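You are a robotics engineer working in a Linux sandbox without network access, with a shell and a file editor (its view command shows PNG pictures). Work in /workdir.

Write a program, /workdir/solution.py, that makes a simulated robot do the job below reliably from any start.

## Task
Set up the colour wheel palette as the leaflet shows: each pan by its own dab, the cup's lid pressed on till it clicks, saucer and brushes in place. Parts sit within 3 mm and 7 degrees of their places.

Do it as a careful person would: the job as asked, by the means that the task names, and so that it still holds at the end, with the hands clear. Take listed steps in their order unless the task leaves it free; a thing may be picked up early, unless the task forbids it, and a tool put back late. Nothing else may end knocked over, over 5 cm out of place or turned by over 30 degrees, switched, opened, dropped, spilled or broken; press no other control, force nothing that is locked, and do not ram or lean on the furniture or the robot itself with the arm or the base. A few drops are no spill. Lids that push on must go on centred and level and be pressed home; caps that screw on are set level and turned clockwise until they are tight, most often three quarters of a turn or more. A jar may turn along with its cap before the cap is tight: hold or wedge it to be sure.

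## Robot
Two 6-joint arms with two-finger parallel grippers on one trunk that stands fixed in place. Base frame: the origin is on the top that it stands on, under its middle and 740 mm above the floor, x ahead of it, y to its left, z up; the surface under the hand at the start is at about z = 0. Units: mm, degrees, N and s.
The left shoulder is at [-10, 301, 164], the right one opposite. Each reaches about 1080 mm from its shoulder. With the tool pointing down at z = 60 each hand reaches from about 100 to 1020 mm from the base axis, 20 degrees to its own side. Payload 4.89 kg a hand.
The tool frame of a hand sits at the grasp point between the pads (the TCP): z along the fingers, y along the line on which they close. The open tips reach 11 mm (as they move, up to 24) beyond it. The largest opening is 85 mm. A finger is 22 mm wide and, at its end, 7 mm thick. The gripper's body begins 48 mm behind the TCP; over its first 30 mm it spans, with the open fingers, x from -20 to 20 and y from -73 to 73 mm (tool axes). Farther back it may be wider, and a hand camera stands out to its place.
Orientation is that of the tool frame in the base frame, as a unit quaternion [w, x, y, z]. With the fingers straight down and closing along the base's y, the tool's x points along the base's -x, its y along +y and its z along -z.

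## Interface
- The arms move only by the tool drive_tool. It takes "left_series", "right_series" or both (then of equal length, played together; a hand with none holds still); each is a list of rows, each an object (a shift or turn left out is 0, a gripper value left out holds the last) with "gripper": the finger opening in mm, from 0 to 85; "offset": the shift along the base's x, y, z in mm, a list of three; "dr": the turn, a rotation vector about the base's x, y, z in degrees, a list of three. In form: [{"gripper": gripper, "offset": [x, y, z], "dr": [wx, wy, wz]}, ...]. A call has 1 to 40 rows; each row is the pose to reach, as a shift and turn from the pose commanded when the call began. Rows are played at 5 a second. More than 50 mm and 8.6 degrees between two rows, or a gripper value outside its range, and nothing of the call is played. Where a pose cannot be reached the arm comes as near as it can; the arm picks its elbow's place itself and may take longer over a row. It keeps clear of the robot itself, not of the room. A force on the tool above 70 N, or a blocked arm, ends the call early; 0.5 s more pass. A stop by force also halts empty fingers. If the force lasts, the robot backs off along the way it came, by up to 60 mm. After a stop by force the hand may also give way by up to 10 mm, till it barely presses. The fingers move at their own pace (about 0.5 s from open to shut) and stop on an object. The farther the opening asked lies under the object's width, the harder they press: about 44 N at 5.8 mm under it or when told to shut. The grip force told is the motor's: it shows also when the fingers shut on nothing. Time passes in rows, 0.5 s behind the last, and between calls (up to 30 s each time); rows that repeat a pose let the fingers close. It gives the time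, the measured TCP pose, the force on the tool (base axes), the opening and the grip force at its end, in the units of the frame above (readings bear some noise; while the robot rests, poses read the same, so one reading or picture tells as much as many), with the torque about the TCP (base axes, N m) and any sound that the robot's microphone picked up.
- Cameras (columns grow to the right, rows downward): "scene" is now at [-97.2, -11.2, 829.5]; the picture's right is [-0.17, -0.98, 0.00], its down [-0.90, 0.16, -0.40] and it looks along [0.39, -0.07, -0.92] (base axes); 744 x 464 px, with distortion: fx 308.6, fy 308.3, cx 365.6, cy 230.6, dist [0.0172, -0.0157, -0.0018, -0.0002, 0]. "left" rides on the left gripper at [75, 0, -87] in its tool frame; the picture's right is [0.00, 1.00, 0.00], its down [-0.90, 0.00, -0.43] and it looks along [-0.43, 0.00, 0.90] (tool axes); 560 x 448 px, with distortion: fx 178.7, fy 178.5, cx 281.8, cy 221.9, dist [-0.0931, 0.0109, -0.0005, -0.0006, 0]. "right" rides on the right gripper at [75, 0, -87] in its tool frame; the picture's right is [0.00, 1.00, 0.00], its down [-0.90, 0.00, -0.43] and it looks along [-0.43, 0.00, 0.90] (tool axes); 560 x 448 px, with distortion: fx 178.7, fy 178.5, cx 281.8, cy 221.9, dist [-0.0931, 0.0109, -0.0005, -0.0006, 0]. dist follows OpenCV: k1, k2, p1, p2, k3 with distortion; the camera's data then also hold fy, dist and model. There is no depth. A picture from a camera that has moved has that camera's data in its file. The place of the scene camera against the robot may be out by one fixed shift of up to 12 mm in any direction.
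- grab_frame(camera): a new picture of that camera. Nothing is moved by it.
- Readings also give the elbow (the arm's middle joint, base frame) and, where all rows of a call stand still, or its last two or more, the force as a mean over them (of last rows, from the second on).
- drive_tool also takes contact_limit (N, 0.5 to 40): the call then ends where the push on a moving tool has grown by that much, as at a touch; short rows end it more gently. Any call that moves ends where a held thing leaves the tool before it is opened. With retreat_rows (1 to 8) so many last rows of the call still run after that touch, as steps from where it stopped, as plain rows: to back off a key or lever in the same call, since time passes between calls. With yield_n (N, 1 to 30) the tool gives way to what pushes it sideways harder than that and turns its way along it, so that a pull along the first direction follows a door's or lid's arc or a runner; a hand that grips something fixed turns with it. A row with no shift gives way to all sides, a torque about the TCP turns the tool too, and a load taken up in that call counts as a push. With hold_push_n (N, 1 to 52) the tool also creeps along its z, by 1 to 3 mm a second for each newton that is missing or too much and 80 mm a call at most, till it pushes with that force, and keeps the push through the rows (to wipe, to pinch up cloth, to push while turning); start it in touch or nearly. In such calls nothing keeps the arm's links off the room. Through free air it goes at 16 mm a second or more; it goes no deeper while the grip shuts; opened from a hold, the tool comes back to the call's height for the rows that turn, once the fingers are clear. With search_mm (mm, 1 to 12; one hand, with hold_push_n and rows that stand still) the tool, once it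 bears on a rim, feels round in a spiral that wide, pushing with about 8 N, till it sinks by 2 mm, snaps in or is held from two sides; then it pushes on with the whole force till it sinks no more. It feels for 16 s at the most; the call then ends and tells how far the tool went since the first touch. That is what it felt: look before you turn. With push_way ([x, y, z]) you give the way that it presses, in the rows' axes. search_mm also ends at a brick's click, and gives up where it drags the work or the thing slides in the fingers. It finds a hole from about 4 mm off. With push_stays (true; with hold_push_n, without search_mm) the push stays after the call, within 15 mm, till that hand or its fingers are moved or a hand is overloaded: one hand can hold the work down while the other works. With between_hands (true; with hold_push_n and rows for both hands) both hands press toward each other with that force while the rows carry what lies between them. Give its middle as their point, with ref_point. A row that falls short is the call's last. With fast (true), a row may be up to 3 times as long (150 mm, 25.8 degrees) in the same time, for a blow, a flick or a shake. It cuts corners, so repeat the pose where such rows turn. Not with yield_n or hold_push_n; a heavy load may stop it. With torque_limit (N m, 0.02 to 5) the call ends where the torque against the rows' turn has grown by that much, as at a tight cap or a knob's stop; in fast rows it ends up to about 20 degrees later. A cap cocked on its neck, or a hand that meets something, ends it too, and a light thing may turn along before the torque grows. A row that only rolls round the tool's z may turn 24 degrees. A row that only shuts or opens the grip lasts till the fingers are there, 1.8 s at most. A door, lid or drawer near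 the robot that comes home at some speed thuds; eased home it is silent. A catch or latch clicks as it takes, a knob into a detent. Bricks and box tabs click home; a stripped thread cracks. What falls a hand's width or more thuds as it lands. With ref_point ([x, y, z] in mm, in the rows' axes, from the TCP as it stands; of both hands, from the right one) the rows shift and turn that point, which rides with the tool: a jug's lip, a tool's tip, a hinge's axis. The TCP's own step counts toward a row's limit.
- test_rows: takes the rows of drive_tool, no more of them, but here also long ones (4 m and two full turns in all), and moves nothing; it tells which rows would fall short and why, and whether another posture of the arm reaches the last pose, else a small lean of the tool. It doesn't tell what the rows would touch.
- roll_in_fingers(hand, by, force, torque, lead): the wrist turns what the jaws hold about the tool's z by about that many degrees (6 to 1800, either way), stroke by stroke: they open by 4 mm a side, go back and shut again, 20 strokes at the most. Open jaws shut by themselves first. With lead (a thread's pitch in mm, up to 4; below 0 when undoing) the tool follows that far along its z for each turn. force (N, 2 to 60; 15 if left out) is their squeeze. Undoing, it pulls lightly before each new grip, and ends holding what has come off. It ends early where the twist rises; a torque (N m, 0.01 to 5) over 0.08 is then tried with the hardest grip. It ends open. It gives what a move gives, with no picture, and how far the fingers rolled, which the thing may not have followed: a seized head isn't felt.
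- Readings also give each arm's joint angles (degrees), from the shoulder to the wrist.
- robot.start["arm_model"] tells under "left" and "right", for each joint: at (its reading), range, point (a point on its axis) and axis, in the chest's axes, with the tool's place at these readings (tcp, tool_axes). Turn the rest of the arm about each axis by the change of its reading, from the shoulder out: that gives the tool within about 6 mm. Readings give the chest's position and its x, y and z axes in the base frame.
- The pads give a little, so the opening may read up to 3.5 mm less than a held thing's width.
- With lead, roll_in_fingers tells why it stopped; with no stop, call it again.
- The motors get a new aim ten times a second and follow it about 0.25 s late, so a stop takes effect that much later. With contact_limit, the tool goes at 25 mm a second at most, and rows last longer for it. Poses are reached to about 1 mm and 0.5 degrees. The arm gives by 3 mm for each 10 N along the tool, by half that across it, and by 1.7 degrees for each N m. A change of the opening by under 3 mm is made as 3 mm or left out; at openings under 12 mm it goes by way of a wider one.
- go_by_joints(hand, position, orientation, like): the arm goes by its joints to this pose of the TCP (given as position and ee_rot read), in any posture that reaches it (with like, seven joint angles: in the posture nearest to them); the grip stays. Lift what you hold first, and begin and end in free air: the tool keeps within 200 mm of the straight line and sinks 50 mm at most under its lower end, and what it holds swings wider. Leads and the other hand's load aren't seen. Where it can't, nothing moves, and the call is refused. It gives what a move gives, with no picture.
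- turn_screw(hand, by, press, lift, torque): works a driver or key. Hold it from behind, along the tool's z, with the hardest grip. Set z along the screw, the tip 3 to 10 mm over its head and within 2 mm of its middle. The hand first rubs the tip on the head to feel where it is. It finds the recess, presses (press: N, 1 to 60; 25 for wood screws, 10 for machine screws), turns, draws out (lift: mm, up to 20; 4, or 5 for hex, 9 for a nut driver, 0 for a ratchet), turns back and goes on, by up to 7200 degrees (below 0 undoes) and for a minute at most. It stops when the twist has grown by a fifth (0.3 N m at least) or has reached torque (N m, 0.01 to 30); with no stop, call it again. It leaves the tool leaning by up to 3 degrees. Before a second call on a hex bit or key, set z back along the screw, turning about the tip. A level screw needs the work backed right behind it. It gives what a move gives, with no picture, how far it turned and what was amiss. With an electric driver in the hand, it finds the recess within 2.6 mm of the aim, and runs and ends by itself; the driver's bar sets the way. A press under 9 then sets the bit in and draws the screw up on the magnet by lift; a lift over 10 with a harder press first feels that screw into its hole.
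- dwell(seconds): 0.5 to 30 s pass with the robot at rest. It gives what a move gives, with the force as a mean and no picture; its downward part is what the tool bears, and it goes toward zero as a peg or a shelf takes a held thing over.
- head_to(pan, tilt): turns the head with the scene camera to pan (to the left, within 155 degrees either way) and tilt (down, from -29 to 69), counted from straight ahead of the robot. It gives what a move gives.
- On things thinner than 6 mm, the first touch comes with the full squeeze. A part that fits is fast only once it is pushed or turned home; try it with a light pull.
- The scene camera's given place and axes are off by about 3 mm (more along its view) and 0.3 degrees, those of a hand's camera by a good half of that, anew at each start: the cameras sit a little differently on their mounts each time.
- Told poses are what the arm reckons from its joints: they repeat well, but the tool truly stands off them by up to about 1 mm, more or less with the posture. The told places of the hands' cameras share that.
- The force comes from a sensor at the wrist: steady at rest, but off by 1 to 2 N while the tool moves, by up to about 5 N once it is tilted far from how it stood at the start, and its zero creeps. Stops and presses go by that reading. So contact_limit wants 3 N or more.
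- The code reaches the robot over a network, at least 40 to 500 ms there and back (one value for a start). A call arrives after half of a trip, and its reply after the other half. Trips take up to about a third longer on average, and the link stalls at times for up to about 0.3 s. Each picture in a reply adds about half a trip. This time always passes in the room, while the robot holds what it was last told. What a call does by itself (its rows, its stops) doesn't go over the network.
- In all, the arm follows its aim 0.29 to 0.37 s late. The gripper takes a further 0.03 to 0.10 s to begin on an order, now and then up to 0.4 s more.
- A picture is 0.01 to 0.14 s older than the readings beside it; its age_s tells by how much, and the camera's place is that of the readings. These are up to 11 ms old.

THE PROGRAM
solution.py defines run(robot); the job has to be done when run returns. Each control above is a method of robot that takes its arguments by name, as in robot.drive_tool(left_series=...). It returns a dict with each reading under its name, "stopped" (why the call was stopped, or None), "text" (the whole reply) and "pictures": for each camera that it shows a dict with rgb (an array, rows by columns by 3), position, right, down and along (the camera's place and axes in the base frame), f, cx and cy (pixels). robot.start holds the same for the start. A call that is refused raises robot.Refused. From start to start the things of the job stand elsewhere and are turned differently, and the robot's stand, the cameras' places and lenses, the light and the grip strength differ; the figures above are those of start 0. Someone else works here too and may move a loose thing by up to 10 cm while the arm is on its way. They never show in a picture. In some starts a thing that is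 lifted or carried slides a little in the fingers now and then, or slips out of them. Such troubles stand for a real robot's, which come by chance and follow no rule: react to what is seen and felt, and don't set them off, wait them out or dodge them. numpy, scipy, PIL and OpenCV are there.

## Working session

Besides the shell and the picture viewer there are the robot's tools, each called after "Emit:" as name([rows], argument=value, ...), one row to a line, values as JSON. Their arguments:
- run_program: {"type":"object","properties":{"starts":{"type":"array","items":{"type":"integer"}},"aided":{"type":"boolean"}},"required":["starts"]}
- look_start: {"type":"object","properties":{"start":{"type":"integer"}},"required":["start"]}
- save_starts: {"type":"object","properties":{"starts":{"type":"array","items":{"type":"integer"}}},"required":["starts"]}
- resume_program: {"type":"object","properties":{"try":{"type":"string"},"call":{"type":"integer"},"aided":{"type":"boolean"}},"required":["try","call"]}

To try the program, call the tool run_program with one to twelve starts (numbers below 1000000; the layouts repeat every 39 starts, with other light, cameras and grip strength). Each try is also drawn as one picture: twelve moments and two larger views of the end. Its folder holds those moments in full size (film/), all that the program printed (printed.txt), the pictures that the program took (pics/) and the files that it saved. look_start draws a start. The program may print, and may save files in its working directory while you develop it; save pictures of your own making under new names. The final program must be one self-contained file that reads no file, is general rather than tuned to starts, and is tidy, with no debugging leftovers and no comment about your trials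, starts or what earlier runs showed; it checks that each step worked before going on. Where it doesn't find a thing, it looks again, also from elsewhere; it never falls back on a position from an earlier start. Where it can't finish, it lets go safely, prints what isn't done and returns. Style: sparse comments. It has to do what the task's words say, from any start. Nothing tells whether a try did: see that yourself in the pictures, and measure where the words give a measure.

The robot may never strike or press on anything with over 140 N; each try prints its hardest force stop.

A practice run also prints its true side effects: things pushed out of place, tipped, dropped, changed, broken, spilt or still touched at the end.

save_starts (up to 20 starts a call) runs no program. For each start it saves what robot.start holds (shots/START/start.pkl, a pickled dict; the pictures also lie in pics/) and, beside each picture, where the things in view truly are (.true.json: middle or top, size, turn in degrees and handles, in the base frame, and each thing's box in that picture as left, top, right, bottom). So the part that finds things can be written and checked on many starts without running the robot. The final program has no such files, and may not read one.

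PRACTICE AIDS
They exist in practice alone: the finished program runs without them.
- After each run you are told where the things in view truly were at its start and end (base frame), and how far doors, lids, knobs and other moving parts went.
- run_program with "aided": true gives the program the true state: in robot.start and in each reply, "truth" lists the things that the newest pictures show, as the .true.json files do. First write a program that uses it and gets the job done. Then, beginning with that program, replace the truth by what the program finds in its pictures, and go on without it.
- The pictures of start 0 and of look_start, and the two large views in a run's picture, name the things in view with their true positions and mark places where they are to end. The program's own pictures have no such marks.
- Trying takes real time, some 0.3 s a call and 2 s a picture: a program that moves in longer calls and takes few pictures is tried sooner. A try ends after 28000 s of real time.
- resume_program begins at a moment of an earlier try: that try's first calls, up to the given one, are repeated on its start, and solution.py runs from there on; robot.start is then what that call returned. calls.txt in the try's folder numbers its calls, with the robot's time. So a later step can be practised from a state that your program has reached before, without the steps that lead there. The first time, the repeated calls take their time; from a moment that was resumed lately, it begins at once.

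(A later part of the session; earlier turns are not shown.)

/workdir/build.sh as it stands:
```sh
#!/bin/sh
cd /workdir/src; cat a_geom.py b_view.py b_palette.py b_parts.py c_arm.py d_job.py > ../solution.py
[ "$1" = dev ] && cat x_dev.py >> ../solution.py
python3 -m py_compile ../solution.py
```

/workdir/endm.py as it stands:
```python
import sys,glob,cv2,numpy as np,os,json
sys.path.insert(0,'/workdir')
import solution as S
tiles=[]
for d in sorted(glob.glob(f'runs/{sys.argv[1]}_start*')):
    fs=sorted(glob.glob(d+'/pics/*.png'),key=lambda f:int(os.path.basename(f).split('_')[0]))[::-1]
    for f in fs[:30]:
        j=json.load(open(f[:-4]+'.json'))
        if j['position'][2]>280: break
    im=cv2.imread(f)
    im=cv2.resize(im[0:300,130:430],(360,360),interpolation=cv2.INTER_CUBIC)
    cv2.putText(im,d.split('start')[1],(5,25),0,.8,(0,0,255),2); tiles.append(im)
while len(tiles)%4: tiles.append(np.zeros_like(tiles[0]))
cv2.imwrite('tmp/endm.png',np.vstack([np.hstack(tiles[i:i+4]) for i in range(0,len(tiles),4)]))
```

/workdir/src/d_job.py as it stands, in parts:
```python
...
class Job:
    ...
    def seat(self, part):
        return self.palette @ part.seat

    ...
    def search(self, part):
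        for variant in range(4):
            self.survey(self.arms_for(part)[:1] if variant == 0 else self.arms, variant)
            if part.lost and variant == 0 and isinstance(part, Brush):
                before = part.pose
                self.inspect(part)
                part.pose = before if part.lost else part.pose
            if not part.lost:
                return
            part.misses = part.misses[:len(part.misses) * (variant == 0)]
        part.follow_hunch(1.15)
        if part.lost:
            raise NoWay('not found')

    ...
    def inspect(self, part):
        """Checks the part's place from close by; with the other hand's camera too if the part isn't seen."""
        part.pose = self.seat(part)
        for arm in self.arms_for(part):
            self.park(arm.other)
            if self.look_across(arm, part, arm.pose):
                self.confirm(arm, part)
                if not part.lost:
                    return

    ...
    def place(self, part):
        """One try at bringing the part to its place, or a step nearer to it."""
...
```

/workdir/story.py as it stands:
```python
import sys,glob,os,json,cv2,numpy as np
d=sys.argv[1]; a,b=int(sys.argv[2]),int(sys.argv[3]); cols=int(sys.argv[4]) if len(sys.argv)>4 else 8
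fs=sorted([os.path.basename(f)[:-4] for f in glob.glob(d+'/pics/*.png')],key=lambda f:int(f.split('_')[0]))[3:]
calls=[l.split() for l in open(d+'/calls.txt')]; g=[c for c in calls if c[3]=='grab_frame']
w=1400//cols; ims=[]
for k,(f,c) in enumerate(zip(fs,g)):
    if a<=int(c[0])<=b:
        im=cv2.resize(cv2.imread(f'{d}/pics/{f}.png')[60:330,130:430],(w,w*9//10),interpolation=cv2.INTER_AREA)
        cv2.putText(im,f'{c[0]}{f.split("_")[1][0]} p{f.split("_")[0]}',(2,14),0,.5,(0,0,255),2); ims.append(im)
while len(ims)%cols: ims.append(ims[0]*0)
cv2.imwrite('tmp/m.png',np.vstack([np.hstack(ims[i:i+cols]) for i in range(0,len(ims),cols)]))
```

View /workdir/tmp/m.png

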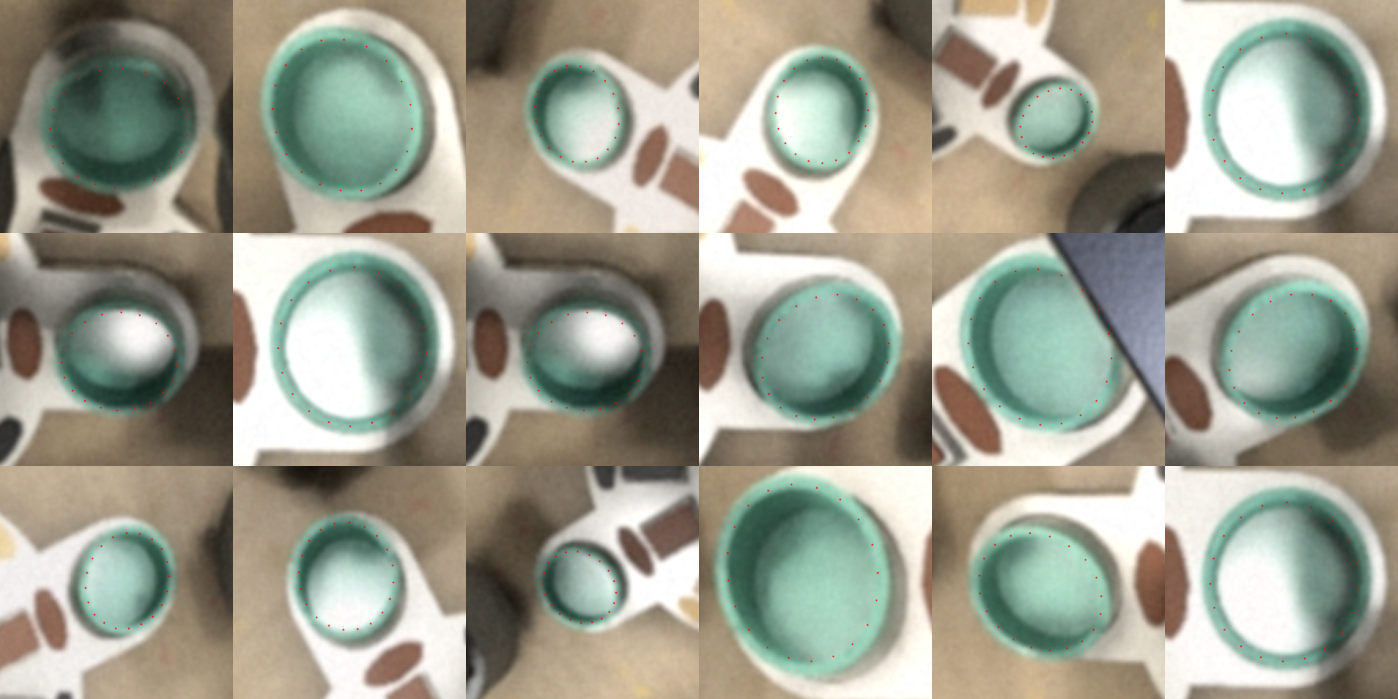

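```bash
cd /workdir && python3 story.py runs/062_start19537 385 484 7 && cp tmp/m.png tmp/m1.png; python3 story.py runs/062_start19506 230 320 7 && cp tmp/m.png tmp/m2.png
```

```text
(no output)
```

View /workdir/tmp/m1.png

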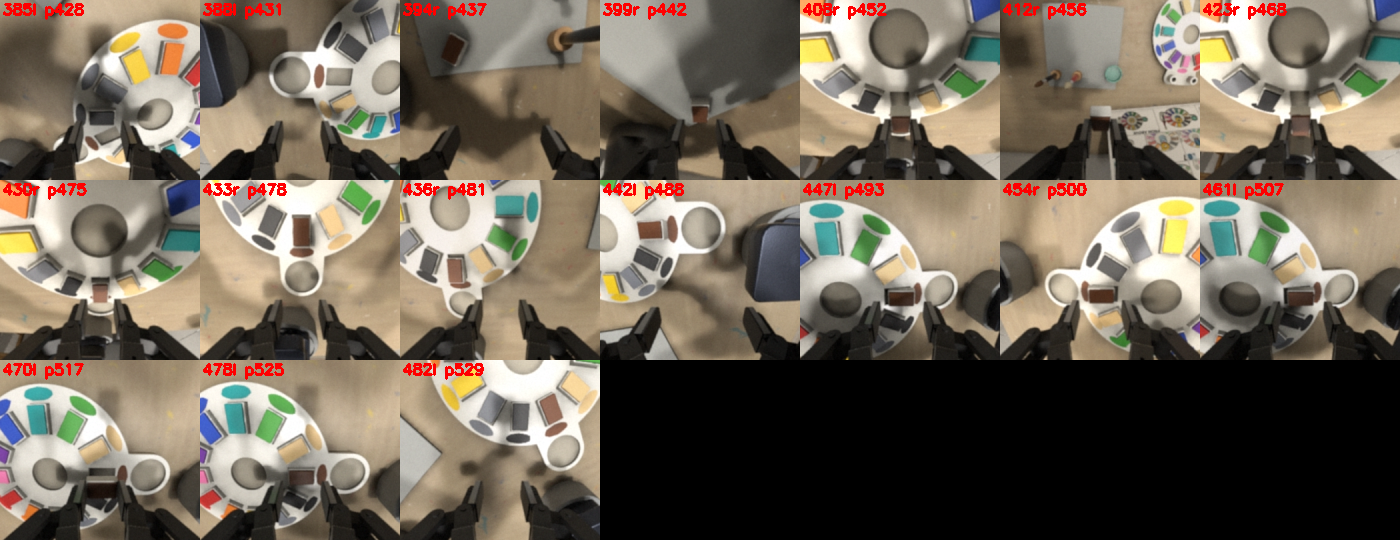

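View /workdir/tmp/m2.png

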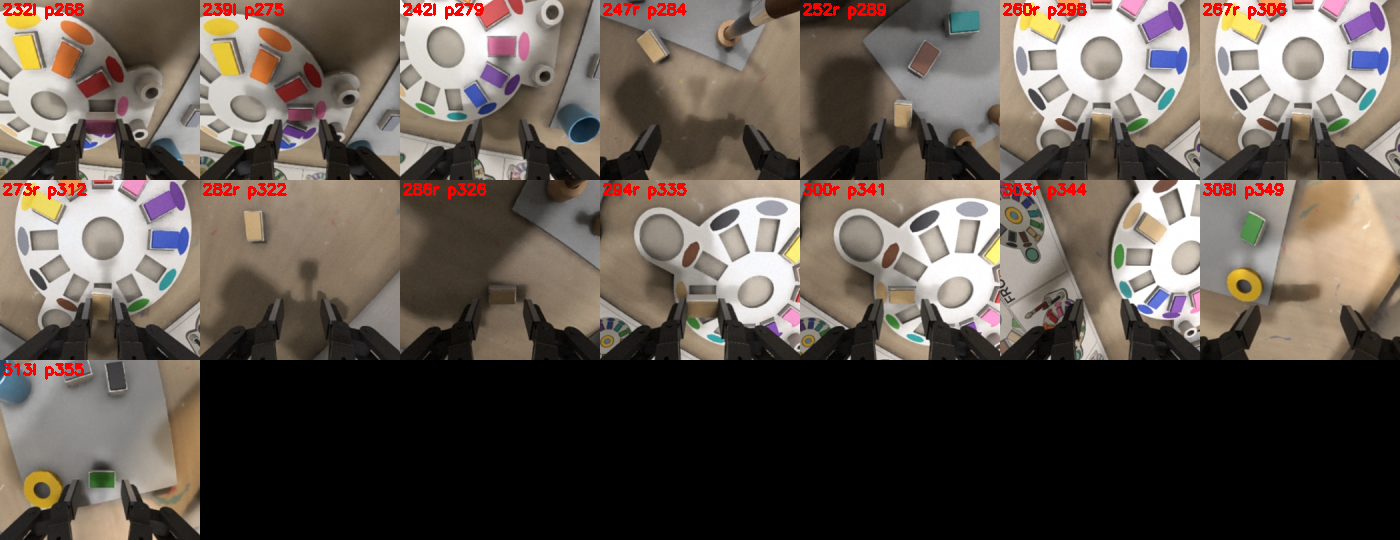

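```bash
cd /workdir && cp -r src tmp/src_v8 && python3 - <<'E'
def sub(path, old, new):
    s = open(path).read(); assert s.count(old) == 1, (path, old, s.count(old)); open(path, 'w').write(s.replace(old, new))
J = 'src/d_job.py'
sub(J, '''        """Checks the part's place from close by; with the other hand's camera too if the part isn't seen."""
        part.pose = self.seat(part)
''', '''        """Checks the part's place from close by; one camera alone can't declare it gone or no longer in place."""
        was_done, part.pose = part.done, self.seat(part)
''')
sub(J, '''                if not part.lost:
                    return

    def compare_pans''', '''                if part.done or not (part.lost or was_done):
                    return

    def compare_pans''')
E
./build.sh && awk 'length>120' solution.py; cp solution.py tmp/solution_v9.py; md5sum solution.py; diff tmp/solution_v8.py solution.py
```

```text
d1b7d600c0bf90a7a90e1b2ec3d9fb09  solution.py
1656,1657c1656,1657
<         """Checks the part's place from close by; with the other hand's camera too if the part isn't seen."""
<         part.pose = self.seat(part)
---
>         """Checks the part's place from close by; one camera alone can't declare it gone or no longer in place."""
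>         was_done, part.pose = part.done, self.seat(part)
1662c1662
<                 if not part.lost:
---
>                 if part.done or not (part.lost or was_done):
```

Emit:
run_program(starts=[23402,23404,23409,23412,23413,23417,23418,23419,23422,23427,23435,23437])

```text
start 23402: the program ran to its end; ended at 976 s after 537 calls; force stops 0; side effects: none; picture: runs/063_start23402/film.png
truly, at the start (base frame, mm): colour wheel palette middle [301.0, -118.0, 18.0], turned -80.0 degrees; blue paint pan middle [177.0, 299.0, 8.0], turned 53.0 degrees; orange paint pan middle [217.0, 180.0, 14.0], turned 2.0 degrees; black paint pan middle [217.0, 112.0, 14.0], turned 12.0 degrees; green paint pan middle [281.0, 280.0, 14.0], turned 158.0 degrees; pink paint pan middle [323.0, 226.0, 14.0], turned -51.0 degrees; grey paint pan middle [317.0, 99.0, 14.0], turned 122.0 degrees; red paint pan middle [189.0, -347.0, 14.0], turned -158.0 degrees; teal paint pan middle [217.0, -420.0, 14.0], turned -12.0 degrees; brown paint pan middle [218.0, -508.0, 14.0], turned -50.0 degrees; yellow paint pan middle [267.0, -344.0, 14.0], turned 132.0 degrees; purple paint pan middle [272.0, -456.0, 14.0], turned -98.0 degrees; beige paint pan middle [340.0, -538.0, 11.0], turned 15.0 degrees; wash brush middle [362.0, -432.0, 76.0], turned -90.0 degrees; quill brush middle [362.0, -494.0, 76.0], turned -90.0 degrees; water cup middle [397.0, 131.0, 28.0], turned 28.0 degrees
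truly, at the end (base frame, mm): colour wheel palette middle [298.0, -116.0, 18.0], turned -81.0 degrees; blue paint pan middle [245.0, -174.0, 17.0], turned -141.0 degrees; orange paint pan middle [367.0, -153.0, 17.0], turned -21.0 degrees; black paint pan middle [326.0, -61.0, 17.0], turned 69.0 degrees; green paint pan middle [233.0, -102.0, 17.0], turned 159.0 degrees; pink paint pan middle [311.0, -198.0, 17.0], turned 99.0 degrees; grey paint pan middle [356.0, -83.0, 17.0], turned 39.0 degrees; red paint pan middle [345.0, -183.0, 17.0], turned -51.0 degrees; teal paint pan middle [230.0, -139.0, 17.0], turned 9.0 degrees; brown paint pan middle [289.0, -57.0, 17.0], turned -81.0 degrees; yellow paint pan middle [371.0, -117.0, 17.0], turned -171.0 degrees; purple paint pan middle [275.0, -195.0, 17.0], turned -111.0 degrees; beige paint pan middle [255.0, -72.0, 17.0], turned 129.0 degrees; wash brush middle [352.0, -244.0, 79.0], turned -92.0 degrees; quill brush middle [287.0, -255.0, 79.0], turned -91.0 degrees; water cup middle [300.0, -128.0, 31.0], turned -13.0 degrees
Everything is in its place.

start 23404: the program ran to its end; ended at 969 s after 584 calls; force stops 0; side effects: none; picture: runs/063_start23404/film.png
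truly, at the start (base frame, mm): colour wheel palette middle [309.0, -87.0, 18.0], turned -88.0 degrees; blue paint pan middle [221.0, 339.0, 12.0], turned 97.0 degrees; orange paint pan middle [185.0, 247.0, 14.0], turned -132.0 degrees; black paint pan middle [179.0, 176.0, 14.0], turned 69.0 degrees; green paint pan middle [280.0, 290.0, 14.0], turned -16.0 degrees; pink paint pan middle [332.0, 191.0, 14.0], turned 93.0 degrees; grey paint pan middle [324.0, 134.0, 14.0], turned -80.0 degrees; red paint pan middle [244.0, -346.0, 14.0], turned -102.0 degrees; teal paint pan middle [233.0, -410.0, 14.0], turned -121.0 degrees; brown paint pan middle [211.0, -482.0, 14.0], turned 130.0 degrees; yellow paint pan middle [300.0, -333.0, 14.0], turned 20.0 degrees; purple paint pan middle [293.0, -385.0, 14.0], turned 0.0 degrees; beige paint pan middle [303.0, -452.0, 14.0], turned 19.0 degrees; wash brush middle [369.0, -385.0, 76.0], turned -81.0 degrees; quill brush middle [378.0, -446.0, 76.0], turned -81.0 degrees; water cup middle [382.0, 117.0, 28.0], turned 7.0 degrees
truly, at the end (base frame, mm): colour wheel palette middle [310.0, -88.0, 18.0], turned -89.0 degrees; blue paint pan middle [249.0, -137.0, 17.0], turned -149.0 degrees; orange paint pan middle [373.0, -134.0, 17.0], turned 151.0 degrees; black paint pan middle [345.0, -37.0, 17.0], turned 61.0 degrees; green paint pan middle [247.0, -66.0, 17.0], turned -29.0 degrees; pink paint pan middle [311.0, -172.0, 17.0], turned 91.0 degrees; grey paint pan middle [372.0, -63.0, 17.0], turned 31.0 degrees; red paint pan middle [347.0, -161.0, 17.0], turned -59.0 degrees; teal paint pan middle [238.0, -101.0, 17.0], turned 1.0 degrees; brown paint pan middle [309.0, -29.0, 17.0], turned 91.0 degrees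; yellow paint pan middle [382.0, -98.0, 17.0], turned 1.0 degrees; purple paint pan middle [276.0, -163.0, 17.0], turned 61.0 degrees; beige paint pan middle [272.0, -39.0, 17.0], turned -59.0 degrees; wash brush middle [346.0, -223.0, 79.0], turned -89.0 degrees; quill brush middle [280.0, -224.0, 79.0], turned -90.0 degrees; water cup middle [309.0, -100.0, 31.0], turned -2.0 degrees
beige pan: the hand stopped short of the grip
Everything is in its place.

start 23409: the program ran to its end; ended at 913 s after 635 calls; force stops 0; side effects: none; picture: runs/063_start23409/film.png
truly, at the start (base frame, mm): colour wheel palette middle [244.0, -31.0, 18.0], turned 13.0 degrees; blue paint pan middle [180.0, 366.0, 14.0], turned -101.0 degrees; orange paint pan middle [223.0, 282.0, 14.0], turned -35.0 degrees; black paint pan middle [222.0, 203.0, 14.0], turned 98.0 degrees; green paint pan middle [275.0, 370.0, 14.0], turned -11.0 degrees; pink paint pan middle [277.0, 302.0, 14.0], turned 0.0 degrees; grey paint pan middle [283.0, 255.0, 14.0], turned 5.0 degrees; red paint pan middle [174.0, -221.0, 12.0], turned -29.0 degrees; teal paint pan middle [174.0, -344.0, 12.0], turned 39.0 degrees; brown paint pan middle [185.0, -405.0, 14.0], turned 53.0 degrees; yellow paint pan middle [338.0, -264.0, 14.0], turned -45.0 degrees; purple paint pan middle [271.0, -325.0, 14.0], turned 107.0 degrees; beige paint pan middle [288.0, -439.0, 11.0], turned -59.0 degrees; wash brush middle [362.0, -332.0, 76.0], turned -90.0 degrees; quill brush middle [362.0, -394.0, 76.0], turned -90.0 degrees; water cup middle [359.0, 271.0, 28.0], turned -16.0 degrees
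truly, at the end (base frame, mm): colour wheel palette middle [246.0, -32.0, 18.0], turned 11.0 degrees; blue paint pan middle [304.0, -84.0, 17.0], turned 130.0 degrees; orange paint pan middle [280.0, 38.0, 17.0], turned -109.0 degrees; black paint pan middle [189.0, -7.0, 17.0], turned 161.0 degrees; green paint pan middle [233.0, -97.0, 17.0], turned 70.0 degrees; pink paint pan middle [327.0, -17.0, 17.0], turned 11.0 degrees; grey paint pan middle [210.0, 25.0, 17.0], turned -49.0 degrees; red paint pan middle [311.0, 17.0, 17.0], turned -139.0 degrees; teal paint pan middle [271.0, -100.0, 17.0], turned 101.0 degrees; brown paint pan middle [186.0, -44.0, 17.0], turned 11.0 degrees; yellow paint pan middle [243.0, 40.0, 17.0], turned 101.0 degrees; purple paint pan middle [325.0, -53.0, 17.0], turned 161.0 degrees; beige paint pan middle [202.0, -76.0, 17.0], turned 41.0 degrees; wash brush middle [373.0, 25.0, 79.0], turned -97.0 degrees; quill brush middle [385.0, -40.0, 79.0], turned -100.0 degrees; water cup middle [258.0, -30.0, 31.0], turned -24.0 degrees
red pan: it is not where it was
lid: it did not click
Everything is in its place.

start 23412: the program ran to its end; ended at 813 s after 540 calls; force stops 0; side effects: none; picture: runs/063_start23412/film.png
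truly, at the start (base frame, mm): colour wheel palette middle [310.0, -110.0, 18.0], turned 99.0 degrees; blue paint pan middle [201.0, 274.0, 14.0], turned 42.0 degrees; orange paint pan middle [217.0, 180.0, 14.0], turned 2.0 degrees; black paint pan middle [217.0, 112.0, 14.0], turned 12.0 degrees; green paint pan middle [265.0, 292.0, 12.0], turned 10.0 degrees; pink paint pan middle [287.0, 180.0, 14.0], turned -1.0 degrees; grey paint pan middle [287.0, 112.0, 14.0], turned 4.0 degrees; red paint pan middle [186.0, -360.0, 14.0], turned 132.0 degrees; teal paint pan middle [232.0, -438.0, 14.0], turned 158.0 degrees; brown paint pan middle [175.0, -535.0, 8.0], turned -21.0 degrees; yellow paint pan middle [286.0, -318.0, 14.0], turned 138.0 degrees; purple paint pan middle [305.0, -414.0, 14.0], turned -8.0 degrees; beige paint pan middle [313.0, -521.0, 14.0], turned -58.0 degrees; wash brush middle [362.0, -432.0, 76.0], turned -90.0 degrees; quill brush middle [362.0, -494.0, 76.0], turned -90.0 degrees; water cup middle [372.0, 122.0, 28.0], turned 16.0 degrees
truly, at the end (base frame, mm): colour wheel palette middle [309.0, -110.0, 18.0], turned 99.0 degrees; blue paint pan middle [364.0, -54.0, 17.0], turned 39.0 degrees; orange paint pan middle [241.0, -73.0, 17.0], turned -22.0 degrees; black paint pan middle [281.0, -166.0, 17.0], turned 68.0 degrees; green paint pan middle [375.0, -125.0, 17.0], turned -22.0 degrees; pink paint pan middle [297.0, -28.0, 17.0], turned -82.0 degrees; grey paint pan middle [251.0, -144.0, 17.0], turned -141.0 degrees; red paint pan middle [263.0, -42.0, 17.0], turned -52.0 degrees; teal paint pan middle [379.0, -88.0, 17.0], turned -171.0 degrees; brown paint pan middle [318.0, -170.0, 17.0], turned 98.0 degrees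; yellow paint pan middle [236.0, -110.0, 17.0], turned -171.0 degrees; purple paint pan middle [334.0, -32.0, 17.0], turned 69.0 degrees; beige paint pan middle [353.0, -155.0, 17.0], turned -51.0 degrees; wash brush middle [256.0, 19.0, 79.0], turned -33.0 degrees; quill brush middle [322.0, 28.0, 79.0], turned -92.0 degrees; water cup middle [307.0, -98.0, 31.0], turned 14.0 degrees
Everything is in its place.

start 23413: the program ran to its end; ended at 1056 s after 644 calls; force stops 0; side effects: none; picture: runs/063_start23413/film.png
truly, at the start (base frame, mm): colour wheel palette middle [309.0, -22.0, 18.0], turned -95.0 degrees; blue paint pan middle [188.0, 397.0, 11.0], turned -154.0 degrees; orange paint pan middle [187.0, 299.0, 14.0], turned -69.0 degrees; black paint pan middle [221.0, 213.0, 14.0], turned 13.0 degrees; green paint pan middle [298.0, 367.0, 14.0], turned 112.0 degrees; pink paint pan middle [290.0, 282.0, 14.0], turned 0.0 degrees; grey paint pan middle [294.0, 184.0, 14.0], turned -19.0 degrees; red paint pan middle [234.0, -246.0, 14.0], turned -139.0 degrees; teal paint pan middle [233.0, -308.0, 14.0], turned -10.0 degrees; brown paint pan middle [226.0, -398.0, 14.0], turned 130.0 degrees; yellow paint pan middle [287.0, -252.0, 14.0], turned -8.0 degrees; purple paint pan middle [307.0, -343.0, 14.0], turned -122.0 degrees; beige paint pan middle [334.0, -438.0, 12.0], turned 130.0 degrees; wash brush middle [362.0, -332.0, 76.0], turned -90.0 degrees; quill brush middle [362.0, -394.0, 76.0], turned -90.0 degrees; water cup middle [366.0, 215.0, 28.0], turned -89.0 degrees
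truly, at the end (base frame, mm): colour wheel palette middle [307.0, -22.0, 18.0], turned -95.0 degrees; blue paint pan middle [241.0, -64.0, 17.0], turned -156.0 degrees; orange paint pan middle [366.0, -75.0, 17.0], turned 145.0 degrees; black paint pan middle [347.0, 25.0, 17.0], turned 55.0 degrees; green paint pan middle [247.0, 8.0, 17.0], turned -35.0 degrees; pink paint pan middle [300.0, -105.0, 17.0], turned -95.0 degrees; grey paint pan middle [372.0, -4.0, 17.0], turned 25.0 degrees; red paint pan middle [337.0, -99.0, 17.0], turned -65.0 degrees; teal paint pan middle [234.0, -28.0, 17.0], turned -5.0 degrees; brown paint pan middle [313.0, 38.0, 17.0], turned -94.0 degrees; yellow paint pan middle [378.0, -40.0, 17.0], turned -5.0 degrees; purple paint pan middle [265.0, -92.0, 17.0], turned -125.0 degrees; beige paint pan middle [276.0, 32.0, 17.0], turned 115.0 degrees; wash brush middle [329.0, -159.0, 79.0], turned -86.0 degrees; quill brush middle [263.0, -154.0, 79.0], turned -85.0 degrees; water cup middle [306.0, -34.0, 31.0], turned -83.0 degrees
blue pan: the grip missed (16.4 mm)
blue pan: the grip missed (18.0 mm)
Everything is in its place.

start 23417: the program ran to its end; ended at 780 s after 566 calls; force stops 0; side effects: none; picture: runs/063_start23417/film.png
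truly, at the start (base frame, mm): colour wheel palette middle [299.0, -15.0, 18.0], turned -87.0 degrees; blue paint pan middle [188.0, 329.0, 14.0], turned -21.0 degrees; orange paint pan middle [237.0, 295.0, 14.0], turned -110.0 degrees; black paint pan middle [213.0, 229.0, 14.0], turned 11.0 degrees; green paint pan middle [273.0, 367.0, 14.0], turned -130.0 degrees; pink paint pan middle [299.0, 280.0, 14.0], turned -23.0 degrees; grey paint pan middle [283.0, 228.0, 14.0], turned 3.0 degrees; red paint pan middle [189.0, -224.0, 14.0], turned 29.0 degrees; teal paint pan middle [247.0, -297.0, 14.0], turned -55.0 degrees; yellow paint pan middle [289.0, -222.0, 14.0], turned 97.0 degrees; purple paint pan middle [327.0, -289.0, 14.0], turned -18.0 degrees; beige paint pan middle [362.0, -418.0, 12.0], turned 137.0 degrees; wash brush middle [372.0, -312.0, 76.0], turned -86.0 degrees; quill brush middle [377.0, -373.0, 76.0], turned -86.0 degrees; water cup middle [346.0, 211.0, 28.0], turned 148.0 degrees; glazed saucer middle [389.0, -223.0, 15.0], turned -71.0 degrees
truly, at the end (base frame, mm): colour wheel palette middle [299.0, -16.0, 18.0], turned -87.0 degrees; blue paint pan middle [239.0, -66.0, 17.0], turned -147.0 degrees; orange paint pan middle [363.0, -61.0, 17.0], turned -27.0 degrees; black paint pan middle [333.0, 36.0, 17.0], turned -117.0 degrees; green paint pan middle [235.0, 6.0, 17.0], turned 153.0 degrees; pink paint pan middle [302.0, -100.0, 17.0], turned -88.0 degrees; grey paint pan middle [360.0, 11.0, 17.0], turned 33.0 degrees; red paint pan middle [338.0, -88.0, 17.0], turned 122.0 degrees; teal paint pan middle [228.0, -30.0, 17.0], turned 3.0 degrees; brown paint pan middle [296.0, 44.0, 17.0], turned -88.0 degrees; yellow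 paint pan middle [372.0, -25.0, 17.0], turned -177.0 degrees; purple paint pan middle [266.0, -91.0, 17.0], turned 62.0 degrees; beige paint pan middle [260.0, 33.0, 17.0], turned -58.0 degrees; wash brush middle [338.0, -149.0, 79.0], turned -93.0 degrees; quill brush middle [272.0, -152.0, 79.0], turned -93.0 degrees; water cup middle [299.0, -27.0, 31.0], turned 140.0 degrees
Everything is in its place.

start 23418: the program ran to its end; ended at 1077 s after 688 calls; force stops 0; side effects: none; picture: runs/063_start23418/film.png
truly, at the start (base frame, mm): colour wheel palette middle [261.0, 6.0, 18.0], turned -5.0 degrees; blue paint pan middle [191.0, 328.0, 14.0], turned 172.0 degrees; orange paint pan middle [214.0, 275.0, 14.0], turned 5.0 degrees; black paint pan middle [243.0, 224.0, 14.0], turned -84.0 degrees; green paint pan middle [270.0, 388.0, 13.0], turned 93.0 degrees; pink paint pan middle [268.0, 317.0, 14.0], turned 79.0 degrees; grey paint pan middle [330.0, 170.0, 12.0], turned -177.0 degrees; red paint pan middle [182.0, -229.0, 11.0], turned -140.0 degrees; teal paint pan middle [246.0, -297.0, 14.0], turned -69.0 degrees; brown paint pan middle [187.0, -395.0, 13.0], turned 106.0 degrees; yellow paint pan middle [315.0, -255.0, 14.0], turned 39.0 degrees; purple paint pan middle [335.0, -326.0, 14.0], turned 83.0 degrees; beige paint pan middle [353.0, -430.0, 11.0], turned 176.0 degrees; wash brush middle [373.0, -326.0, 76.0], turned -91.0 degrees; quill brush middle [372.0, -388.0, 76.0], turned -91.0 degrees; water cup middle [379.0, 253.0, 28.0], turned 99.0 degrees
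truly, at the end (base frame, mm): colour wheel palette middle [261.0, 5.0, 18.0], turned -5.0 degrees; blue paint pan middle [303.0, -61.0, 17.0], turned 115.0 degrees; orange paint pan middle [313.0, 63.0, 17.0], turned -125.0 degrees; black paint pan middle [213.0, 45.0, 17.0], turned -35.0 degrees; green paint pan middle [231.0, -55.0, 17.0], turned 56.0 degrees; pink paint pan middle [343.0, -2.0, 17.0], turned -5.0 degrees; grey paint pan middle [242.0, 69.0, 17.0], turned 115.0 degrees; red paint pan middle [337.0, 35.0, 17.0], turned -155.0 degrees; teal paint pan middle [265.0, -67.0, 17.0], turned -95.0 degrees; brown paint pan middle [200.0, 11.0, 17.0], turned -5.0 degrees; yellow paint pan middle [279.0, 76.0, 17.0], turned 85.0 degrees; purple paint pan middle [331.0, -38.0, 17.0], turned 145.0 degrees; beige paint pan middle [207.0, -26.0, 17.0], turned -155.0 degrees; wash brush middle [399.0, 26.0, 79.0], turned -96.0 degrees; quill brush middle [392.0, -40.0, 79.0], turned -36.0 degrees; water cup middle [272.0, 5.0, 31.0], turned 93.0 degrees
purple pan: the grip missed (38.4 mm)
pink pan: it is not where it was
grey pan: it is not where it was
grey pan: it does not go in
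Everything is in its place.

start 23419: the program ran to its end; ended at 919 s after 675 calls; force stops 0; side effects: none; picture: runs/063_start23419/film.png
truly, at the start (base frame, mm): colour wheel palette middle [233.0, -28.0, 18.0], turned 4.0 degrees; blue paint pan middle [211.0, 273.0, 14.0], turned 33.0 degrees; orange paint pan middle [171.0, 225.0, 11.0], turned -96.0 degrees; black paint pan middle [176.0, 167.0, 13.0], turned -145.0 degrees; green paint pan middle [299.0, 286.0, 14.0], turned 155.0 degrees; pink paint pan middle [269.0, 216.0, 14.0], turned -80.0 degrees; grey paint pan middle [287.0, 162.0, 14.0], turned 4.0 degrees; red paint pan middle [166.0, -280.0, 11.0], turned 86.0 degrees; teal paint pan middle [197.0, -382.0, 14.0], turned -24.0 degrees; brown paint pan middle [220.0, -471.0, 14.0], turned 66.0 degrees; yellow paint pan middle [283.0, -270.0, 14.0], turned 44.0 degrees; purple paint pan middle [278.0, -353.0, 14.0], turned 147.0 degrees; beige paint pan middle [388.0, -487.0, 11.0], turned -19.0 degrees; wash brush middle [362.0, -382.0, 76.0], turned -90.0 degrees; quill brush middle [362.0, -444.0, 76.0], turned -90.0 degrees; water cup middle [362.0, 162.0, 28.0], turned -90.0 degrees
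truly, at the end (base frame, mm): colour wheel palette middle [234.0, -27.0, 18.0], turned 4.0 degrees; blue paint pan middle [286.0, -87.0, 17.0], turned -56.0 degrees; orange paint pan middle [277.0, 37.0, 17.0], turned -116.0 degrees; black paint pan middle [181.0, 6.0, 17.0], turned 154.0 degrees; green paint pan middle [213.0, -91.0, 17.0], turned 64.0 degrees; pink paint pan middle [318.0, -22.0, 17.0], turned 4.0 degrees; grey paint pan middle [205.0, 34.0, 17.0], turned -57.0 degrees; red paint pan middle [306.0, 13.0, 17.0], turned 34.0 degrees; teal paint pan middle [249.0, -99.0, 17.0], turned 94.0 degrees; brown paint pan middle [174.0, -31.0, 17.0], turned -176.0 degrees; yellow paint pan middle [241.0, 46.0, 17.0], turned 94.0 degrees; purple paint pan middle [310.0, -59.0, 17.0], turned 154.0 degrees; beige paint pan middle [186.0, -66.0, 17.0], turned 34.0 degrees; wash brush middle [367.0, 15.0, 79.0], turned -85.0 degrees; quill brush middle [371.0, -52.0, 79.0], turned -26.0 degrees; water cup middle [245.0, -27.0, 31.0], turned -85.0 degrees
red pan: it is not where it was
red pan: it is not where it was
yellow pan: the looks at it do not agree
Everything is in its place.

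start 23422: the program ran to its end; ended at 768 s after 562 calls; force stops 0; side effects: none; picture: runs/063_start23422/film.png
truly, at the start (base frame, mm): colour wheel palette middle [314.0, -77.0, 18.0], turned -88.0 degrees; blue paint pan middle [217.0, 298.0, 14.0], turned 2.0 degrees; orange paint pan middle [235.0, 226.0, 14.0], turned -122.0 degrees; black paint pan middle [217.0, 162.0, 14.0], turned 12.0 degrees; green paint pan middle [268.0, 315.0, 14.0], turned 123.0 degrees; pink paint pan middle [332.0, 207.0, 14.0], turned -123.0 degrees; grey paint pan middle [304.0, 154.0, 14.0], turned -72.0 degrees; red paint pan middle [183.0, -285.0, 14.0], turned -63.0 degrees; teal paint pan middle [206.0, -351.0, 14.0], turned -103.0 degrees; brown paint pan middle [196.0, -425.0, 14.0], turned -114.0 degrees; yellow paint pan middle [300.0, -279.0, 14.0], turned 22.0 degrees; purple paint pan middle [266.0, -381.0, 14.0], turned -87.0 degrees; beige paint pan middle [285.0, -485.0, 11.0], turned 175.0 degrees; wash brush middle [362.0, -382.0, 76.0], turned -90.0 degrees; quill brush middle [362.0, -444.0, 76.0], turned -90.0 degrees; water cup middle [374.0, 137.0, 28.0], turned -121.0 degrees
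truly, at the end (base frame, mm): colour wheel palette middle [313.0, -78.0, 18.0], turned -87.0 degrees; blue paint pan middle [254.0, -129.0, 17.0], turned 33.0 degrees; orange paint pan middle [378.0, -122.0, 17.0], turned 152.0 degrees; black paint pan middle [347.0, -25.0, 17.0], turned 63.0 degrees; green paint pan middle [250.0, -56.0, 17.0], turned 153.0 degrees; pink paint pan middle [317.0, -161.0, 17.0], turned 93.0 degrees; grey paint pan middle [375.0, -50.0, 17.0], turned -147.0 degrees; red paint pan middle [353.0, -150.0, 17.0], turned 123.0 degrees; teal paint pan middle [242.0, -93.0, 17.0], turned 3.0 degrees; brown paint pan middle [311.0, -17.0, 17.0], turned 93.0 degrees; yellow paint pan middle [386.0, -86.0, 17.0], turned 3.0 degrees; purple paint pan middle [282.0, -153.0, 17.0], turned -117.0 degrees; beige paint pan middle [275.0, -29.0, 17.0], turned -58.0 degrees; wash brush middle [354.0, -211.0, 79.0], turned -97.0 degrees; quill brush middle [287.0, -214.0, 79.0], turned -97.0 degrees; water cup middle [313.0, -90.0, 31.0], turned -129.0 degrees
blue pan: it is not where it was
purple pan: the hand stopped short of the grip
Everything is in its place.

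start 23427: the program ran to its end; ended at 711 s after 541 calls; force stops 0; side effects: none; picture: runs/063_start23427/film.png
truly, at the start (base frame, mm): colour wheel palette middle [302.0, -20.0, 18.0], turned -90.0 degrees; blue paint pan middle [212.0, 394.0, 14.0], turned 140.0 degrees; orange paint pan middle [212.0, 294.0, 14.0], turned -5.0 degrees; black paint pan middle [181.0, 205.0, 14.0], turned -53.0 degrees; green paint pan middle [330.0, 319.0, 14.0], turned 88.0 degrees; pink paint pan middle [282.0, 285.0, 14.0], turned -8.0 degrees; grey paint pan middle [251.0, 211.0, 14.0], turned 69.0 degrees; red paint pan middle [184.0, -244.0, 14.0], turned 19.0 degrees; yellow paint pan middle [244.0, -211.0, 13.0], turned -160.0 degrees; purple paint pan middle [287.0, -320.0, 14.0], turned -9.0 degrees; beige paint pan middle [326.0, -439.0, 11.0], turned 171.0 degrees; wash brush middle [362.0, -332.0, 76.0], turned -90.0 degrees; quill brush middle [362.0, -394.0, 76.0], turned -90.0 degrees; water cup middle [367.0, 186.0, 28.0], turned -99.0 degrees; glazed saucer middle [391.0, -223.0, 15.0], turned -31.0 degrees; splash lid middle [397.0, 289.0, 12.0], turned -172.0 degrees
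truly, at the end (base frame, mm): colour wheel palette middle [301.0, -25.0, 18.0], turned -91.0 degrees; blue paint pan middle [238.0, -71.0, 17.0], turned -151.0 degrees; orange paint pan middle [363.0, -74.0, 17.0], turned 149.0 degrees; black paint pan middle [338.0, 25.0, 17.0], turned -120.0 degrees; green paint pan middle [239.0, 0.0, 17.0], turned 149.0 degrees; pink paint pan middle [299.0, -108.0, 17.0], turned -91.0 degrees; grey paint pan middle [364.0, -2.0, 17.0], turned 30.0 degrees; red paint pan middle [335.0, -99.0, 17.0], turned 119.0 degrees; teal paint pan middle [229.0, -36.0, 17.0], turned 179.0 degrees; brown paint pan middle [302.0, 35.0, 17.0], turned 89.0 degrees; yellow paint pan middle [373.0, -37.0, 17.0], turned 179.0 degrees; purple paint pan middle [264.0, -98.0, 17.0], turned 59.0 degrees; beige paint pan middle [266.0, 26.0, 17.0], turned 119.0 degrees; wash brush middle [332.0, -161.0, 79.0], turned -41.0 degrees; quill brush middle [266.0, -160.0, 79.0], turned -81.0 degrees; water cup middle [301.0, -36.0, 31.0], turned -90.0 degrees
orange pan: it is not where it was
Everything is in its place.

start 23435: the program ran to its end; ended at 769 s after 606 calls; force stops 0; side effects: none; picture: runs/063_start23435/film.png
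truly, at the start (base frame, mm): colour wheel palette middle [302.0, -20.0, 18.0], turned -90.0 degrees; blue paint pan middle [214.0, 371.0, 14.0], turned 2.0 degrees; orange paint pan middle [240.0, 293.0, 14.0], turned 11.0 degrees; black paint pan middle [174.0, 208.0, 12.0], turned -141.0 degrees; green paint pan middle [316.0, 388.0, 13.0], turned 41.0 degrees; pink paint pan middle [321.0, 281.0, 14.0], turned 84.0 degrees; grey paint pan middle [264.0, 177.0, 14.0], turned 44.0 degrees; red paint pan middle [212.0, -208.0, 12.0], turned 118.0 degrees; teal paint pan middle [178.0, -340.0, 13.0], turned -54.0 degrees; brown paint pan middle [179.0, -437.0, 12.0], turned -139.0 degrees; yellow paint pan middle [287.0, -252.0, 14.0], turned -8.0 degrees; purple paint pan middle [237.0, -360.0, 14.0], turned -19.0 degrees; beige paint pan middle [287.0, -438.0, 12.0], turned -57.0 degrees; wash brush middle [362.0, -332.0, 76.0], turned -90.0 degrees; quill brush middle [362.0, -394.0, 76.0], turned -90.0 degrees; water cup middle [412.0, 217.0, 26.0], turned -81.0 degrees
truly, at the end (base frame, mm): colour wheel palette middle [300.0, -21.0, 18.0], turned -89.0 degrees; blue paint pan middle [238.0, -69.0, 17.0], turned -149.0 degrees; orange paint pan middle [363.0, -68.0, 17.0], turned -29.0 degrees; black paint pan middle [336.0, 30.0, 17.0], turned -120.0 degrees; green paint pan middle [237.0, 2.0, 17.0], turned -30.0 degrees; pink paint pan middle [301.0, -104.0, 17.0], turned 90.0 degrees; grey paint pan middle [362.0, 4.0, 17.0], turned 31.0 degrees; red paint pan middle [337.0, -94.0, 17.0], turned 120.0 degrees; teal paint pan middle [229.0, -34.0, 17.0], turned 1.0 degrees; brown paint pan middle [300.0, 39.0, 17.0], turned -89.0 degrees; yellow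 paint pan middle [373.0, -32.0, 17.0], turned 1.0 degrees; purple paint pan middle [266.0, -95.0, 17.0], turned 61.0 degrees; beige paint pan middle [264.0, 30.0, 17.0], turned -59.0 degrees; wash brush middle [335.0, -155.0, 79.0], turned -99.0 degrees; quill brush middle [269.0, -156.0, 79.0], turned -39.0 degrees; water cup middle [300.0, -33.0, 31.0], turned -90.0 degrees
beige pan: it does not go in
saucer: it is not where it was
Everything is in its place.

start 23437: the program ran to its end; ended at 765 s after 575 calls; force stops 0; side effects: none; picture: runs/063_start23437/film.png
truly, at the start (base frame, mm): colour wheel palette middle [235.0, -29.0, 18.0], turned -2.0 degrees; blue paint pan middle [198.0, 311.0, 14.0], turned 13.0 degrees; orange paint pan middle [205.0, 255.0, 14.0], turned 90.0 degrees; black paint pan middle [226.0, 178.0, 14.0], turned 24.0 degrees; green paint pan middle [207.0, 363.0, 12.0], turned -11.0 degrees; pink paint pan middle [281.0, 259.0, 14.0], turned 10.0 degrees; grey paint pan middle [296.0, 219.0, 14.0], turned 1.0 degrees; red paint pan middle [234.0, -207.0, 8.0], turned 178.0 degrees; teal paint pan middle [237.0, -302.0, 14.0], turned -98.0 degrees; brown paint pan middle [226.0, -399.0, 14.0], turned 50.0 degrees; yellow paint pan middle [294.0, -262.0, 14.0], turned -12.0 degrees; purple paint pan middle [296.0, -309.0, 14.0], turned -154.0 degrees; beige paint pan middle [285.0, -397.0, 14.0], turned 7.0 degrees; wash brush middle [363.0, -346.0, 76.0], turned -94.0 degrees; quill brush middle [359.0, -408.0, 76.0], turned -94.0 degrees; water cup middle [398.0, 220.0, 28.0], turned 82.0 degrees
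truly, at the end (base frame, mm): colour wheel palette middle [228.0, -24.0, 18.0], turned -2.0 degrees; blue paint pan middle [274.0, -87.0, 17.0], turned -62.0 degrees; orange paint pan middle [278.0, 36.0, 17.0], turned 58.0 degrees; black paint pan middle [179.0, 14.0, 17.0], turned -32.0 degrees; green paint pan middle [202.0, -86.0, 17.0], turned 58.0 degrees; pink paint pan middle [312.0, -27.0, 17.0], turned -1.0 degrees; grey paint pan middle [206.0, 38.0, 17.0], turned -62.0 degrees; red paint pan middle [303.0, 9.0, 17.0], turned -152.0 degrees; teal paint pan middle [238.0, -96.0, 17.0], turned -92.0 degrees; brown paint pan middle [168.0, -23.0, 17.0], turned -2.0 degrees; yellow paint pan middle [242.0, 47.0, 17.0], turned 88.0 degrees; purple paint pan middle [301.0, -62.0, 17.0], turned 148.0 degrees; beige paint pan middle [177.0, -59.0, 17.0], turned 28.0 degrees; wash brush middle [364.0, 4.0, 79.0], turned -93.0 degrees; quill brush middle [362.0, -62.0, 79.0], turned -95.0 degrees; water cup middle [239.0, -24.0, 31.0], turned 81.0 degrees
Everything is in its place.
```

```bash
cd /workdir && md5sum solution.py tmp/solution_v9.py && python3 endm.py 063 && ls runs | tail -15 && awk 'length>120' solution.py | wc -l && wc -l solution.py
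```

```text
d1b7d600c0bf90a7a90e1b2ec3d9fb09  solution.py
d1b7d600c0bf90a7a90e1b2ec3d9fb09  tmp/solution_v9.py
062_start19533
062_start19536
062_start19537
063_start23402
063_start23404
063_start23409
063_start23412
063_start23413
063_start23417
063_start23418
063_start23419
063_start23422
063_start23427
063_start23435
063_start23437
0
1780 solution.py
```

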